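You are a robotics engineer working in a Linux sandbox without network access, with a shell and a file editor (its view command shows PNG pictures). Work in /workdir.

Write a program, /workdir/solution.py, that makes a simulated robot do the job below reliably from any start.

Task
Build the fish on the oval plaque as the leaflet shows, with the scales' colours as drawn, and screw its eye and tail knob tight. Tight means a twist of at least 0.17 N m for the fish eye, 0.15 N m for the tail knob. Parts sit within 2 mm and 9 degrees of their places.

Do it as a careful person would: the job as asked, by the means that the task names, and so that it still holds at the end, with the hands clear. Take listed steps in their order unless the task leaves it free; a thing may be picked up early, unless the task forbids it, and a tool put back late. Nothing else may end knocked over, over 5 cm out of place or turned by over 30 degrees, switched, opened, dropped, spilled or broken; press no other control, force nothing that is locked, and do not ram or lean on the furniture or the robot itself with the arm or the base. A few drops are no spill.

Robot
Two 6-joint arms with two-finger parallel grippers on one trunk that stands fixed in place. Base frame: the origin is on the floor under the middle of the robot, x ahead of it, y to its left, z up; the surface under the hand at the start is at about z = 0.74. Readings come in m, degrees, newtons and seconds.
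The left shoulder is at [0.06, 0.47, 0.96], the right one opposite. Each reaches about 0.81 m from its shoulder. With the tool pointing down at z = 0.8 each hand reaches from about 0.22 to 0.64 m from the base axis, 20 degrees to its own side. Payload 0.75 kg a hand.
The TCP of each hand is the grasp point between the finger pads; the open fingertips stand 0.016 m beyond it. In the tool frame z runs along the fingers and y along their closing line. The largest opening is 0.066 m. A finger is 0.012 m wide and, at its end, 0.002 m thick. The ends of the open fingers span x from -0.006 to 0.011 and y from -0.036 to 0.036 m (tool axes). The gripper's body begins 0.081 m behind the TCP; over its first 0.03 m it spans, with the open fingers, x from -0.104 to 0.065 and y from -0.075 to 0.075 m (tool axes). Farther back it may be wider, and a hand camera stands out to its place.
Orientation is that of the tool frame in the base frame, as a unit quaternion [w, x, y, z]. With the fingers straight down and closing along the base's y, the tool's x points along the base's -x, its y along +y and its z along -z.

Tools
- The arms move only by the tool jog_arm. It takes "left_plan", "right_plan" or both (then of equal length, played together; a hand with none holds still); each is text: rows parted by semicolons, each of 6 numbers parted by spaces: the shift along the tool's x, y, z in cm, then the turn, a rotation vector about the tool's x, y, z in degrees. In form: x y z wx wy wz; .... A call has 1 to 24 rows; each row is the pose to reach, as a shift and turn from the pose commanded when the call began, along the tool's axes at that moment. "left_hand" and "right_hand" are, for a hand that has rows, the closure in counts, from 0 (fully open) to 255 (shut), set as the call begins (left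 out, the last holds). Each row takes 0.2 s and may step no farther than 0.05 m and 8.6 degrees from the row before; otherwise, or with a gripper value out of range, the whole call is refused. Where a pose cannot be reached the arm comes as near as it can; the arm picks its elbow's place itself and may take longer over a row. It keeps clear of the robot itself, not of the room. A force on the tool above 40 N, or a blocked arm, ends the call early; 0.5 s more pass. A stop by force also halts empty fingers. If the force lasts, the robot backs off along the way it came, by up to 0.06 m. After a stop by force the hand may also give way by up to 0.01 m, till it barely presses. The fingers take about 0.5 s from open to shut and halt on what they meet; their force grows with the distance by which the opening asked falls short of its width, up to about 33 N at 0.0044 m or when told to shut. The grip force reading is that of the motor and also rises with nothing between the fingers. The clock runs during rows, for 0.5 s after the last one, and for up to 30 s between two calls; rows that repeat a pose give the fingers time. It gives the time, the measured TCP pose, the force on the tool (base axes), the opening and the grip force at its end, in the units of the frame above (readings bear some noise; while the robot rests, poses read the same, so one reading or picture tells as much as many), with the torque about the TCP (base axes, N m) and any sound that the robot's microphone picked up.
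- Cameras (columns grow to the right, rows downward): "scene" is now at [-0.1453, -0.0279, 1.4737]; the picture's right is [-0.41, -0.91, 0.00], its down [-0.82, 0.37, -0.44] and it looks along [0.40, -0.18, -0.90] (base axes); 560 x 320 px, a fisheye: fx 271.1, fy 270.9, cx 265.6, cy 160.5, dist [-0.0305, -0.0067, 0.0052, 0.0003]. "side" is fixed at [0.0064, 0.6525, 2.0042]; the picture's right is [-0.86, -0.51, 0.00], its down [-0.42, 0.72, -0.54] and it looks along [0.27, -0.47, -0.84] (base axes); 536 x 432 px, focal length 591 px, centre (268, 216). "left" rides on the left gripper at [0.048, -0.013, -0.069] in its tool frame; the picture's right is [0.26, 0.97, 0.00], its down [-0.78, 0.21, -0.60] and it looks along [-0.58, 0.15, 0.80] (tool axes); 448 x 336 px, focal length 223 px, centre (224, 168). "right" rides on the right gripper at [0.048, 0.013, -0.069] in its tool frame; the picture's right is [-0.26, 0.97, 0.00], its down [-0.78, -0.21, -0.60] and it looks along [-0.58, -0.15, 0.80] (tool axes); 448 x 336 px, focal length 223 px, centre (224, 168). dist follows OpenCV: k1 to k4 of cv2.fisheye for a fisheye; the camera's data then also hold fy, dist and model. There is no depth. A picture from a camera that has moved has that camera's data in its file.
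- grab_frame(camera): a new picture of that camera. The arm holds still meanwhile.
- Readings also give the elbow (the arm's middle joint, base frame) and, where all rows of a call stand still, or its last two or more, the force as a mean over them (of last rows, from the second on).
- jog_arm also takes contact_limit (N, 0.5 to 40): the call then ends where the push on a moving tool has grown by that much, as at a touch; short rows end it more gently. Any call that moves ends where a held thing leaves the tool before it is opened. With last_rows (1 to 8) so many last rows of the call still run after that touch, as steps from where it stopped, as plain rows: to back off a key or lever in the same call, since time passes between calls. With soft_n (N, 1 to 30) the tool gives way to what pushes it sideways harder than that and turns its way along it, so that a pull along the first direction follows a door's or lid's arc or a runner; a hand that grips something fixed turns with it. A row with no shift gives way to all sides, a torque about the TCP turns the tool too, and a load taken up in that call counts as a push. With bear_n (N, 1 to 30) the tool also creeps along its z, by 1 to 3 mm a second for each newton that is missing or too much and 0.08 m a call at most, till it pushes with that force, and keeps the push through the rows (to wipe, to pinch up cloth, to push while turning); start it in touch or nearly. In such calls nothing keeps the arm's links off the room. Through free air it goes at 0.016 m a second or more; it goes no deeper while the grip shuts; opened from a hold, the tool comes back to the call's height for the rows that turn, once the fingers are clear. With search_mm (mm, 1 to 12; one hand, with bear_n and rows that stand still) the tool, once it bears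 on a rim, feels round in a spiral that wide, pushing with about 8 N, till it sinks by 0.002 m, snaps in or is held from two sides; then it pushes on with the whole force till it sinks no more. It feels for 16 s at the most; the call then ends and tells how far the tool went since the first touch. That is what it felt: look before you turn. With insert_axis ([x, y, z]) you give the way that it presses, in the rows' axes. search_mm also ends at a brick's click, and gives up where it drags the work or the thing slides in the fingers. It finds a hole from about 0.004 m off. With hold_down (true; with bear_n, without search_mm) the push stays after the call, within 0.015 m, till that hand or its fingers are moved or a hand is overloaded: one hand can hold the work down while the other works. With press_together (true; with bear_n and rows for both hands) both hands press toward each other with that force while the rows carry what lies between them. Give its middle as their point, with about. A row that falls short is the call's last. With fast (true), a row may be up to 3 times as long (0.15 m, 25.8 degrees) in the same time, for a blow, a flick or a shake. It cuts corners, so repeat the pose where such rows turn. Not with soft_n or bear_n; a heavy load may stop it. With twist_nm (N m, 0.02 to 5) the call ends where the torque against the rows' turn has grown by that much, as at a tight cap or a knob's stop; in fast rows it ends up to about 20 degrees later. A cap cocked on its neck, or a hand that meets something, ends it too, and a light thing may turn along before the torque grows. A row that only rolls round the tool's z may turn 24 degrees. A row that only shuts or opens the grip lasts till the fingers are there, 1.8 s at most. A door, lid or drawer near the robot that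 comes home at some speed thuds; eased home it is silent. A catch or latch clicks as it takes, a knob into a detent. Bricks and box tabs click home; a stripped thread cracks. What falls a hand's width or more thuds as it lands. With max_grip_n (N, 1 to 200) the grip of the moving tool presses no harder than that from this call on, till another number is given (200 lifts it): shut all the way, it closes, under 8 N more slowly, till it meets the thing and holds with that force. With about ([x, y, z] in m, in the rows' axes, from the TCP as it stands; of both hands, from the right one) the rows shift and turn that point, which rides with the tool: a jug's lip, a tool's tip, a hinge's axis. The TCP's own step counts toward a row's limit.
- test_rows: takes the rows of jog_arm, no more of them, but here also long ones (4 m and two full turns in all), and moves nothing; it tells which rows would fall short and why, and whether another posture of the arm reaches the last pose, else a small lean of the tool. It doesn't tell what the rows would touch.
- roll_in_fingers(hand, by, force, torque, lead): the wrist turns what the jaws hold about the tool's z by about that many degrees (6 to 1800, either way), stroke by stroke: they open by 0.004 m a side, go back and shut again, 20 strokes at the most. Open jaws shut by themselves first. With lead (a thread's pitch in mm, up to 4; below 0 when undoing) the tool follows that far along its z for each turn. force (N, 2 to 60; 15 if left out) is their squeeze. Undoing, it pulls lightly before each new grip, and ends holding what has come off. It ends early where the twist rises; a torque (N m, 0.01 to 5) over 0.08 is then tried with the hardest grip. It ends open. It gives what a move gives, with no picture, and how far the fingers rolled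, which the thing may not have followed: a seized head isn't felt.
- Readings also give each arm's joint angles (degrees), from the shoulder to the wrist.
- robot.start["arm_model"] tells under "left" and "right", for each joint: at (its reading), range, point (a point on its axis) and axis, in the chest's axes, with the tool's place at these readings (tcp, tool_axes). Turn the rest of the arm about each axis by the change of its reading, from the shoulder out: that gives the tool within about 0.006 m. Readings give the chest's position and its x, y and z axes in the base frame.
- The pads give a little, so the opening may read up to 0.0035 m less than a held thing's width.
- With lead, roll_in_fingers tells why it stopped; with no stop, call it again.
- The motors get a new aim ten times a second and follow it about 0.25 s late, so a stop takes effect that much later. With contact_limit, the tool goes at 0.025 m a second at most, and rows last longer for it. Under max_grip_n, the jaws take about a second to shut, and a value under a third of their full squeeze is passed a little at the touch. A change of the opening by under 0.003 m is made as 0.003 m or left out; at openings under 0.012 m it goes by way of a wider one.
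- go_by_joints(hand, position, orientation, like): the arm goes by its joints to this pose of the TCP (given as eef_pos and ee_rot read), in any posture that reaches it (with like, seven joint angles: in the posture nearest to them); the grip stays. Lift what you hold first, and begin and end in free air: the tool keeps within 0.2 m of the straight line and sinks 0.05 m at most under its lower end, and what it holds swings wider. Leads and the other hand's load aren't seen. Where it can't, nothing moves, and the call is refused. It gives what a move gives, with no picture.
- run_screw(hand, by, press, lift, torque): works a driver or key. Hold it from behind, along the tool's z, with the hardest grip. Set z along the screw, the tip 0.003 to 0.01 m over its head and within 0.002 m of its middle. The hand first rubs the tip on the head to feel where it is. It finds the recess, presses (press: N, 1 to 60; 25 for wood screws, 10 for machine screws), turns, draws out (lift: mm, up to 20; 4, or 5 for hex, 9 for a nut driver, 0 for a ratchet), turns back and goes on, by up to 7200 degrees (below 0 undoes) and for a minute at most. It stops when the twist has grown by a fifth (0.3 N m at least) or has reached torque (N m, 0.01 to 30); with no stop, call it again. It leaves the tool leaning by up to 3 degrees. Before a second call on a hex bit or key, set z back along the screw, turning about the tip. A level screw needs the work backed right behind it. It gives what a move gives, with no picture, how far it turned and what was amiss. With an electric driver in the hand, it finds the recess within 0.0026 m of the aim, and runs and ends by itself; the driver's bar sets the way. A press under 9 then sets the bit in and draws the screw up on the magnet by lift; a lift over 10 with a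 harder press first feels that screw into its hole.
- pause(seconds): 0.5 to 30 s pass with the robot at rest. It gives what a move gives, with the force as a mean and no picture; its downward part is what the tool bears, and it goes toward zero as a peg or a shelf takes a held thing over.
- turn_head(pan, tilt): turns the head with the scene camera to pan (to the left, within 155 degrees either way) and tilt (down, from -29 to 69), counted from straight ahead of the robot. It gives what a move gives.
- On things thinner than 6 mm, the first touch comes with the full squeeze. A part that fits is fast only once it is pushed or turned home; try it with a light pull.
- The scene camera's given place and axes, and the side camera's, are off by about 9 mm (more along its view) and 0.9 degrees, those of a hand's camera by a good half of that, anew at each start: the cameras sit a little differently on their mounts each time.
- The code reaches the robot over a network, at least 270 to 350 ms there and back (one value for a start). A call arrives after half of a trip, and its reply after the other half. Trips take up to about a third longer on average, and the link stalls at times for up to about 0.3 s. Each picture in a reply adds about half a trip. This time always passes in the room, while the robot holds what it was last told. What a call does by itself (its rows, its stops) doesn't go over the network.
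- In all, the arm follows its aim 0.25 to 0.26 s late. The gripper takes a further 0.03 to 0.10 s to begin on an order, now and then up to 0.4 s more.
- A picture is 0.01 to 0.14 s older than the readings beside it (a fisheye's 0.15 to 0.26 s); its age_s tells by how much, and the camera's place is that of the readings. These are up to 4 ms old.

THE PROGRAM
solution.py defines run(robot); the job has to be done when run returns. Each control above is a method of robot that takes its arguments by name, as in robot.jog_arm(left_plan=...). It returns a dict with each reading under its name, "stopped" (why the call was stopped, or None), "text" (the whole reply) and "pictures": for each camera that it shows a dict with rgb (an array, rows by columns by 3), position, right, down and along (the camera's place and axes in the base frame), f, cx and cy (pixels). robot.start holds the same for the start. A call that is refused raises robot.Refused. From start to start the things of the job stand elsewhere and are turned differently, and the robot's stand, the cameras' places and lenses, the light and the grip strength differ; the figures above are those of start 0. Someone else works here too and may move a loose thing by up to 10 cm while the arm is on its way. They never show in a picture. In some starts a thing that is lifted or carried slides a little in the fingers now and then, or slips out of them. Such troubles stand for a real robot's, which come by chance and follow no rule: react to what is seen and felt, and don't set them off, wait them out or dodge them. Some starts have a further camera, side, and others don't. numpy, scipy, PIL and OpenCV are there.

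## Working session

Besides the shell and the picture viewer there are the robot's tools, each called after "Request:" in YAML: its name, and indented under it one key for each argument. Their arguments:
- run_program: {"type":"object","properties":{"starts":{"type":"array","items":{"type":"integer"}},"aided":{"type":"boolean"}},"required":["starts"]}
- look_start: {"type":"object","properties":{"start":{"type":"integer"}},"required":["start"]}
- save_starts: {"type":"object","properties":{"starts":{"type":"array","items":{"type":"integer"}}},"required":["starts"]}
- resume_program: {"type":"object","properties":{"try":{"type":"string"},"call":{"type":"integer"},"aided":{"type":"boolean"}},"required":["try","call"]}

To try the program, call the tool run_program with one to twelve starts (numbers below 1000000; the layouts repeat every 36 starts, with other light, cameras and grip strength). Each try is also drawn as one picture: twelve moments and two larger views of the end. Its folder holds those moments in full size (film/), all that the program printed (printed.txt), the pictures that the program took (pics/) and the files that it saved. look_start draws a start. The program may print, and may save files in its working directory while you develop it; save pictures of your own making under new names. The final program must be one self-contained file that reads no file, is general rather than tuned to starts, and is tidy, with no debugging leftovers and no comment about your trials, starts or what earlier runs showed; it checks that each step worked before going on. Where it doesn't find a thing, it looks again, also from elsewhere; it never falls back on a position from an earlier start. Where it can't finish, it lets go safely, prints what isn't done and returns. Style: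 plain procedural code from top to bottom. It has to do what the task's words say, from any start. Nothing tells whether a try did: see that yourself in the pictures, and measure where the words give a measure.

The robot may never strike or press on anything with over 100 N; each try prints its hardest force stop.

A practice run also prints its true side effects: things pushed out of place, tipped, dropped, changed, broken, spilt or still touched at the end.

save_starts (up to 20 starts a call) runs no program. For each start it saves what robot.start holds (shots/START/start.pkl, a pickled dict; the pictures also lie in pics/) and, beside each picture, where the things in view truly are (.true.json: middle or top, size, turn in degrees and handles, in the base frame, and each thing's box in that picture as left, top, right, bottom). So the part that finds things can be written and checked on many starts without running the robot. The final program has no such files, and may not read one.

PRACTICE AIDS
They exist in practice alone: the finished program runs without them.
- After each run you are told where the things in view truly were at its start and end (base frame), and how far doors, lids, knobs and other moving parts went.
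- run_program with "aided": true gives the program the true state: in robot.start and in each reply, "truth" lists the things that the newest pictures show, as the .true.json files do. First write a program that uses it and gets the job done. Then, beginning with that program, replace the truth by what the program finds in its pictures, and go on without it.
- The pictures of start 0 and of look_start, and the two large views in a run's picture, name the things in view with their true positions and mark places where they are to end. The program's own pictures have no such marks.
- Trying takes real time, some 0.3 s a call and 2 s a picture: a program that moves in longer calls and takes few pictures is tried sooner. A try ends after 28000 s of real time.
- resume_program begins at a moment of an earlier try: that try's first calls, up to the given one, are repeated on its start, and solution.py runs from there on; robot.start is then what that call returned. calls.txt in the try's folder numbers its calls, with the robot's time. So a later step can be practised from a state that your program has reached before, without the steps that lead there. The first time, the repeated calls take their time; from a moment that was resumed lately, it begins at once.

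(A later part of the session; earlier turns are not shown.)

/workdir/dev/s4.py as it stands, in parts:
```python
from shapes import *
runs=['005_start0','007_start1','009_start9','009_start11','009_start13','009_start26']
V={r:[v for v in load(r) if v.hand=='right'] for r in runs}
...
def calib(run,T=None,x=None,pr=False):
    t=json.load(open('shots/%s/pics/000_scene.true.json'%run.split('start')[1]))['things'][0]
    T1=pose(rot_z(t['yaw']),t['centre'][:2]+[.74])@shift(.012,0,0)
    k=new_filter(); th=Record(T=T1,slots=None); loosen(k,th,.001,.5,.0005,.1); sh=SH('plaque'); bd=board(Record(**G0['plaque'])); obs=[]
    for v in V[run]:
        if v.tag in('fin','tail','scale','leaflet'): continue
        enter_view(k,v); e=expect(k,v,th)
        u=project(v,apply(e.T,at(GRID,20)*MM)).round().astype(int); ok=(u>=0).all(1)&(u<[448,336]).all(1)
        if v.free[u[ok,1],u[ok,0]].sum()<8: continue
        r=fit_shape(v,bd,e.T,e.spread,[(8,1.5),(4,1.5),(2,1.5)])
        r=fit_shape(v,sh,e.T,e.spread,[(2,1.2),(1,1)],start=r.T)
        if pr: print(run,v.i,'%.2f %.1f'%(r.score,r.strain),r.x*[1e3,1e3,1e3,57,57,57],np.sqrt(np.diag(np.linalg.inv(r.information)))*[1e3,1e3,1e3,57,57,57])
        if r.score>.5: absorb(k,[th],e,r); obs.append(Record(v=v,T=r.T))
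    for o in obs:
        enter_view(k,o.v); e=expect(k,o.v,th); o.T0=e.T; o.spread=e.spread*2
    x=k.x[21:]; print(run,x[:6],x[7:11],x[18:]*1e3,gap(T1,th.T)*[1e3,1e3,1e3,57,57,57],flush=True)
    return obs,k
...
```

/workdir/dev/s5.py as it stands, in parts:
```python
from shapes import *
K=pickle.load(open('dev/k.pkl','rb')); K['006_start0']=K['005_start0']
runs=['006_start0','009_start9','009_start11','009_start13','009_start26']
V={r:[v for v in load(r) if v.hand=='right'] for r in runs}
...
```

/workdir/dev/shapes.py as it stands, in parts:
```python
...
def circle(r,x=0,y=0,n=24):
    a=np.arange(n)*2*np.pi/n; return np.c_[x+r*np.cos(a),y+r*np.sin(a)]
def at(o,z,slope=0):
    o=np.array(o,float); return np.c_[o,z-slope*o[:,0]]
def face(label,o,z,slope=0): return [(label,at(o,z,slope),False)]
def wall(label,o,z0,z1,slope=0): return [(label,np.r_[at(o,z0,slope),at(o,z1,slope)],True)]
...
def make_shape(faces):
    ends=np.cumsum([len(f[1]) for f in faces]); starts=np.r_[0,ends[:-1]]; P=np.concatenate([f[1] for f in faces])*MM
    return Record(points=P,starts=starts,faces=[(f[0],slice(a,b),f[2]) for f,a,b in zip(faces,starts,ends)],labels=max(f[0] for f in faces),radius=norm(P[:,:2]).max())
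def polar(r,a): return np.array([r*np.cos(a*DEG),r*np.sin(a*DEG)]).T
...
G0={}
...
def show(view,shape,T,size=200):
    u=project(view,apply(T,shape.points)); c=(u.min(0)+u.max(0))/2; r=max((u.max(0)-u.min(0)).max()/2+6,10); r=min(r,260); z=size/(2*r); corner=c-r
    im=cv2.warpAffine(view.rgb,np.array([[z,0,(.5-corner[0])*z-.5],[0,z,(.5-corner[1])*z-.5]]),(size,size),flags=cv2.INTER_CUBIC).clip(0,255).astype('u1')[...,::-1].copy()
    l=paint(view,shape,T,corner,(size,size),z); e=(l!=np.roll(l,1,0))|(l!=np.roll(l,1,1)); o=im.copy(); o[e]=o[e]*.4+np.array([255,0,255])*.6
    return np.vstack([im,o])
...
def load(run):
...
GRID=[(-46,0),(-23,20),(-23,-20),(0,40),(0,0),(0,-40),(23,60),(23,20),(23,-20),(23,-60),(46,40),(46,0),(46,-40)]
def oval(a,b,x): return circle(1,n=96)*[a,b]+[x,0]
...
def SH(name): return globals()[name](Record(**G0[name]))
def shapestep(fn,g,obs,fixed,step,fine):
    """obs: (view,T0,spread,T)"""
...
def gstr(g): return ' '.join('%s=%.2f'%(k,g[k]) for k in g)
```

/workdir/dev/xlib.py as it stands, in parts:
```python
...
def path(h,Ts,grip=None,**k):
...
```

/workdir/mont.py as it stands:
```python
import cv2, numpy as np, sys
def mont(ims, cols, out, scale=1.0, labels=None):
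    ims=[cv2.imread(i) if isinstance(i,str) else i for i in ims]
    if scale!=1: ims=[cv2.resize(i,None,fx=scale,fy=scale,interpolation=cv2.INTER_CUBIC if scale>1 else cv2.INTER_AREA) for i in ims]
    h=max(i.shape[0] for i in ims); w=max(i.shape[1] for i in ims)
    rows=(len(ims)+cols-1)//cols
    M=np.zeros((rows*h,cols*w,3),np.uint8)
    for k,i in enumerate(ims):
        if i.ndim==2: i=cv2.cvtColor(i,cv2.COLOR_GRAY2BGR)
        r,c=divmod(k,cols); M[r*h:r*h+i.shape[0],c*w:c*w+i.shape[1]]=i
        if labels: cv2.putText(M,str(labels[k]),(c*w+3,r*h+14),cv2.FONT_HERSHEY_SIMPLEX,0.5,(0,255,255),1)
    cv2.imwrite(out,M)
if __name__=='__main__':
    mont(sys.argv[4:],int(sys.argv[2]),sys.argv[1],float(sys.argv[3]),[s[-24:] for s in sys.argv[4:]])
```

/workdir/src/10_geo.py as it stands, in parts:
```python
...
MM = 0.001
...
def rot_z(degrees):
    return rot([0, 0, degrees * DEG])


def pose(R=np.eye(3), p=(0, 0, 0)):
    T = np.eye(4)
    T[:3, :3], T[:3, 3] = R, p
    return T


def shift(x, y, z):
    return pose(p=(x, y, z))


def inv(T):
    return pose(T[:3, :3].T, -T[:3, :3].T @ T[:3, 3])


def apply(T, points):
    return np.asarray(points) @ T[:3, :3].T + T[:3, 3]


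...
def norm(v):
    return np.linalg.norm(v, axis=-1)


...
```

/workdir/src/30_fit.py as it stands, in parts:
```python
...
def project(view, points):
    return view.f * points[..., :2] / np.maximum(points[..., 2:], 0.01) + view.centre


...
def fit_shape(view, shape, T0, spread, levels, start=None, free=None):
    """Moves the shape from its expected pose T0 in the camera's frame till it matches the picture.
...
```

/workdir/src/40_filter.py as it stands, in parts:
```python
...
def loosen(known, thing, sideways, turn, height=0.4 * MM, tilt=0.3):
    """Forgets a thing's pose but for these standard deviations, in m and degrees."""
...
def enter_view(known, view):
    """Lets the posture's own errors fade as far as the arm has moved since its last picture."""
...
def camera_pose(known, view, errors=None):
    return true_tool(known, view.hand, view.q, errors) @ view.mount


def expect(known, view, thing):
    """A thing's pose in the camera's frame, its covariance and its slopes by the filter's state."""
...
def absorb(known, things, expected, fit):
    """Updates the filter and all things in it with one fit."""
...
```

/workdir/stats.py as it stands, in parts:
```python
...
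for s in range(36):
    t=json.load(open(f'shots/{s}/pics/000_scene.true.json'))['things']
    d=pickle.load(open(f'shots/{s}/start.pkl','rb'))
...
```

View /workdir/v/b.png

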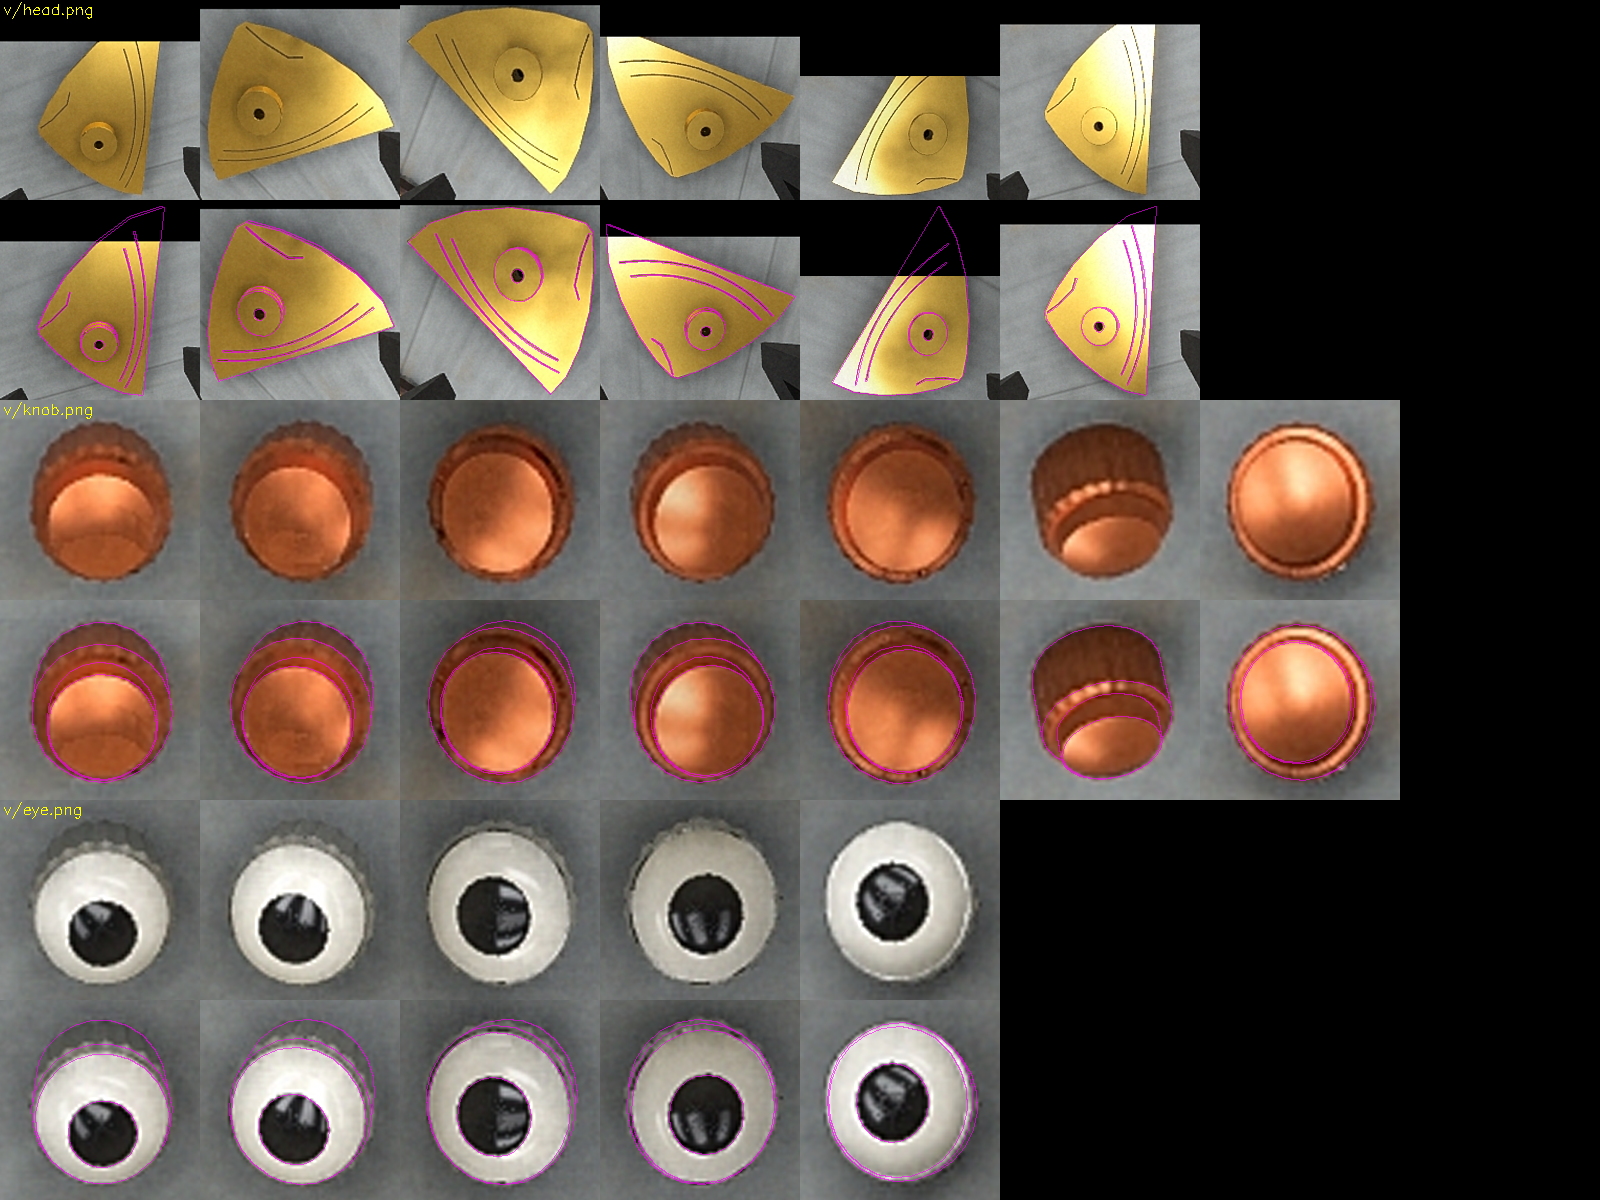

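```bash
cd /workdir; cat > dev/s6.py <<'E'
from shapes import *
import json
K=pickle.load(open('dev/k.pkl','rb'))
if not os.path.exists('dev/pobs.pkl'):
  obs=[]
  for run in ['005_start0','007_start0','007_start1','009_start9','009_start11','009_start13','009_start26']:
    t=json.load(open('shots/%s/pics/000_scene.true.json'%run.split('start')[1]))['things'][0]
    k=K[run.replace('007_start0','005_start0')]; th=Record(T=pose(rot_z(t['yaw']),t['centre'][:2]+[.74])@shift(.012,0,0),slots=None); loosen(k,th,.003,1); sh=SH('plaque')
    for v in load(run):
        if v.hand=='left' or v.C[2,3]>.95: continue
        enter_view(k,v); e=expect(k,v,th)
        def vis(P):
            Q=apply(e.T,np.array(P)*MM); u=project(v,Q).round().astype(int); ok=(u>=8).all(1)&(u<[440,330]).all(1)&(norm(Q)<.24); return v.free[u[ok,1],u[ok,0]].sum()
        a,b=vis([[-83,0,16],[-83,0,42],[-108,0,20]]),vis([[93,8,16],[93,8,48],[115,-8,20]])
        if vis(at(GRID,20))<6 or max(a,b)<3: continue
        r=fit_shape(v,sh,e.T,e.spread,[(4,1.5),(2,1.2),(1,1)])
        if r.score>.6: absorb(k,[th],e,r); obs.append((v,r.T,a==3,b==3))
  pickle.dump(obs,open('dev/pobs.pkl','wb'))
obs=pickle.load(open('dev/pobs.pkl','rb')); g=Record(**G0['plaque']); ims=[]
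for j,its in enumerate([((-107,0,2.7,22),(-84,0,2.5,42)),((115.5,-8,2.7,22),(93.5,9,2.5,48))]):
    sh=make_shape([(5,np.r_[at(circle(r,x,y,12),15.6),at(circle(r,x,y,12),z-2),at(circle(r*.55,x,y,12),z)],True) for x,y,r,z in its])
    oo=sorted([o for o in obs if o[2+j]],key=lambda o:apply(o[1],sh.points.mean(0))[2])
    print(len(oo)); ims+=[show(o[0],sh,o[1],260) for o in oo[:12:2]]
mont(ims,6,'v/a.png')
E
time python3 dev/s6.py
```

```text
13
31
real	0m12.864s
user	0m12.510s
sys	0m0.340s
```

View /workdir/v/a.png

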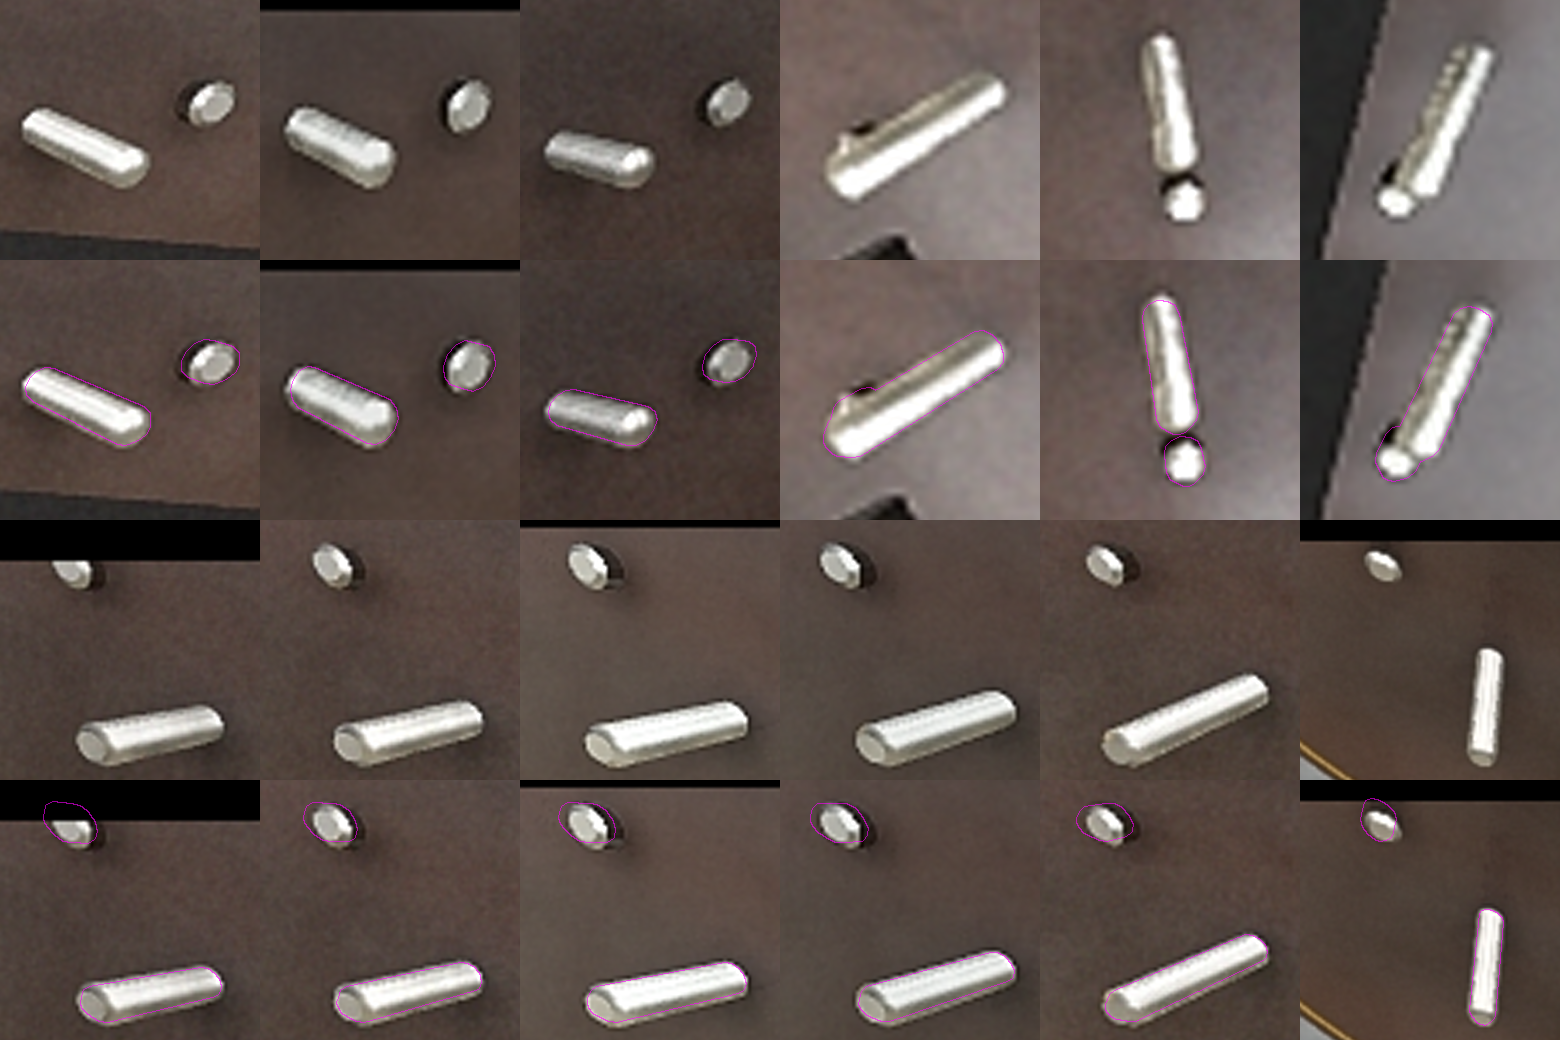

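```bash
cd /workdir; cat > dev/s7.py <<'E'
from shapes import *
def plaque(g):
    f=face(1,oval(g.ra+g.rw,g.rb+g.rw,g.cx),g.rz)+face(0,oval(g.ra-g.rw,g.rb-g.rw,g.cx),g.rz)
    for x,y,a in[(x*g.px/46,y,0) for x,y in GRID]+[(g.fx,g.fy,g.a1),(g.fx,-g.fy,-g.a1)]:
        sq=polar(2**.5,a+np.array([45,135,225,315]))
        f+=wall(2,sq*g.s+[x,y],g.z0,g.z1)+face(3,sq*g.s+[x,y],g.z1)+face(4,sq*g.s2+[x,y],g.z2)
    for x,y in((g.tpx,g.tpy),(g.hpx,g.hpy)):
        f+=wall(2,circle(g.pr,x,y,12),g.z0,g.p1)+face(3,circle(g.pr,x,y,12),g.p1)+face(4,circle(g.pr2,x,y,12),g.p2)
    for x,y,r,z in((g.tx,g.ty,g.sr,g.tz),(g.hx,g.hy,g.sr,g.hz)):
        f+=[(5,np.r_[at(circle(r,x,y,12),g.z0),at(circle(r,x,y,12),z-1.3),at(circle(r*.6,x,y,12),z)],True)]
    return make_shape(f)
g=dict(ra=169.3,rb=119.1,rw=.45,cx=-12,rz=16,px=46,fx=-34,fy=64,a1=40,s=3,s2=2.5,z0=15.6,z1=19.5,z2=21,tpx=-107,tpy=0,pr=2.8,pr2=2,p1=19.5,p2=21,hpx=114.5,hpy=-7,tx=-84,ty=0,sr=2.4,tz=42,hx=93.5,hy=9,hz=48)
obs=[Record(v=v,T=T,T0=T,spread=np.diag(np.repeat([.002,.01],3)**2)) for v,T,a,b in pickle.load(open('dev/pobs.pkl','rb'))]
for it in range(4):
    g,sc,sd=shapestep(plaque,g,obs,('rz',),1,.8); print(np.mean(sc),gstr(g),flush=True)
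print(sd)
E
time python3 dev/s7.py
```

```text
0.6972563449119656 ra=169.42 rb=119.17 rw=0.30 cx=-11.98 rz=16.00 px=46.09 fx=-34.13 fy=64.06 a1=40.38 s=2.96 s2=2.77 z0=15.23 z1=19.36 z2=21.39 tpx=-106.33 tpy=-0.18 pr=2.72 pr2=2.13 p1=19.24 p2=20.70 hpx=114.32 hpy=-7.92 tx=-83.73 ty=-0.01 sr=2.21 tz=41.64 hx=93.51 hy=8.91 hz=48.85
0.7497067199597478 ra=169.47 rb=119.22 rw=0.36 cx=-11.98 rz=16.00 px=46.13 fx=-34.17 fy=64.10 a1=40.17 s=2.88 s2=2.68 z0=15.22 z1=19.42 z2=21.38 tpx=-106.36 tpy=-0.11 pr=2.59 pr2=2.27 p1=19.04 p2=20.75 hpx=114.41 hpy=-7.94 tx=-83.59 ty=-0.05 sr=2.11 tz=41.73 hx=93.47 hy=8.75 hz=49.24
0.7494552144035292 ra=169.57 rb=119.29 rw=0.34 cx=-11.97 rz=16.00 px=46.14 fx=-34.19 fy=64.12 a1=40.33 s=2.83 s2=2.71 z0=15.24 z1=19.44 z2=21.41 tpx=-106.36 tpy=-0.13 pr=2.52 pr2=2.31 p1=18.99 p2=20.65 hpx=114.44 hpy=-7.98 tx=-83.52 ty=-0.14 sr=2.03 tz=41.98 hx=93.46 hy=8.62 hz=49.51
0.7566416753794096 ra=169.64 rb=119.34 rw=0.36 cx=-11.96 rz=16.00 px=46.15 fx=-34.20 fy=64.12 a1=40.16 s=2.80 s2=2.72 z0=15.27 z1=19.56 z2=21.41 tpx=-106.39 tpy=-0.13 pr=2.45 pr2=2.35 p1=19.00 p2=20.63 hpx=114.47 hpy=-7.97 tx=-83.49 ty=-0.21 sr=1.97 tz=42.12 hx=93.49 hy=8.53 hz=49.63
{'ra': 0.03, 'rb': 0.02, 'rw': 0.02, 'cx': 0.03, 'px': 0.02, 'fx': 0.03, 'fy': 0.03, 'a1': 0.51, 's': 0.01, 's2': 0.02, 'z0': 0.08, 'z1': 0.04, 'z2': 0.05, 'tpx': 0.08, 'tpy': 0.06, 'pr': 0.03, 'pr2': 0.04, 'p1': 0.09, 'p2': 0.1, 'hpx': 0.06, 'hpy': 0.04, 'tx': 0.07, 'ty': 0.05, 'sr': 0.01, 'tz': 0.16, 'hx': 0.04, 'hy': 0.04, 'hz': 0.11}
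real	2m21.521s
user	2m20.709s
sys	0m0.568s
```

```bash
cd /workdir; cat > dev/s8.py <<'E'
from shapes import *
import json
print(set(tuple(t['name'][:3] for t in json.load(open(f'shots/{s}/pics/000_scene.true.json'))['things']) for s in range(36)))
K=pickle.load(open('dev/k.pkl','rb')); ims=[]
for run in ['007_start1','009_start9','009_start26','009_start13']:
    vs=[v for v in load(run) if v.hand=='right']; c=[]
    for v in vs:
        C=camera_pose(K[run],v); P=np.array([[.17,y,.82] for y in np.linspace(-.8,.5,60)]); Q=apply(inv(C),P); u=project(v,Q).round().astype(int); ok=(u>=0).all(1)&(u<[448,336]).all(1)&(Q[:,2]>.02)
        c.append(v.free[u[ok,1],u[ok,0]].sum())
    for i in np.argsort(c)[::-1][:3]:
        v=vs[i]; C=camera_pose(K[run],v); im=(255*(v.rgb[...,::-1]/255)**.6).astype('u1').copy()
        for x,z,col in((.16,.80,(0,0,255)),(.16,.83,(0,255,0)),(.19,.83,(255,0,0)),(.16,.74,(0,255,255))):
            Q=apply(inv(C),np.array([[x,y,z] for y in np.linspace(-.8,.5,100)]))
            for u in project(v,Q[Q[:,2]>.02]): cv2.circle(im,tuple(map(int,u.round())),1,col,-1)
        cv2.putText(im,str(C[:3,3]),(100,320),0,.5,(0,255,255)); ims.append(im)
mont(ims,4,'v/a.png',.9)
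E
python3 dev/s8.py
```

```text
{('ova', 'fis', 'fis', 'fis', 'tea', 'red', 'red', 'whi', 'tea', 'whi', 'tea', 'red', 'red', 'tea', 'red', 'whi')}
```

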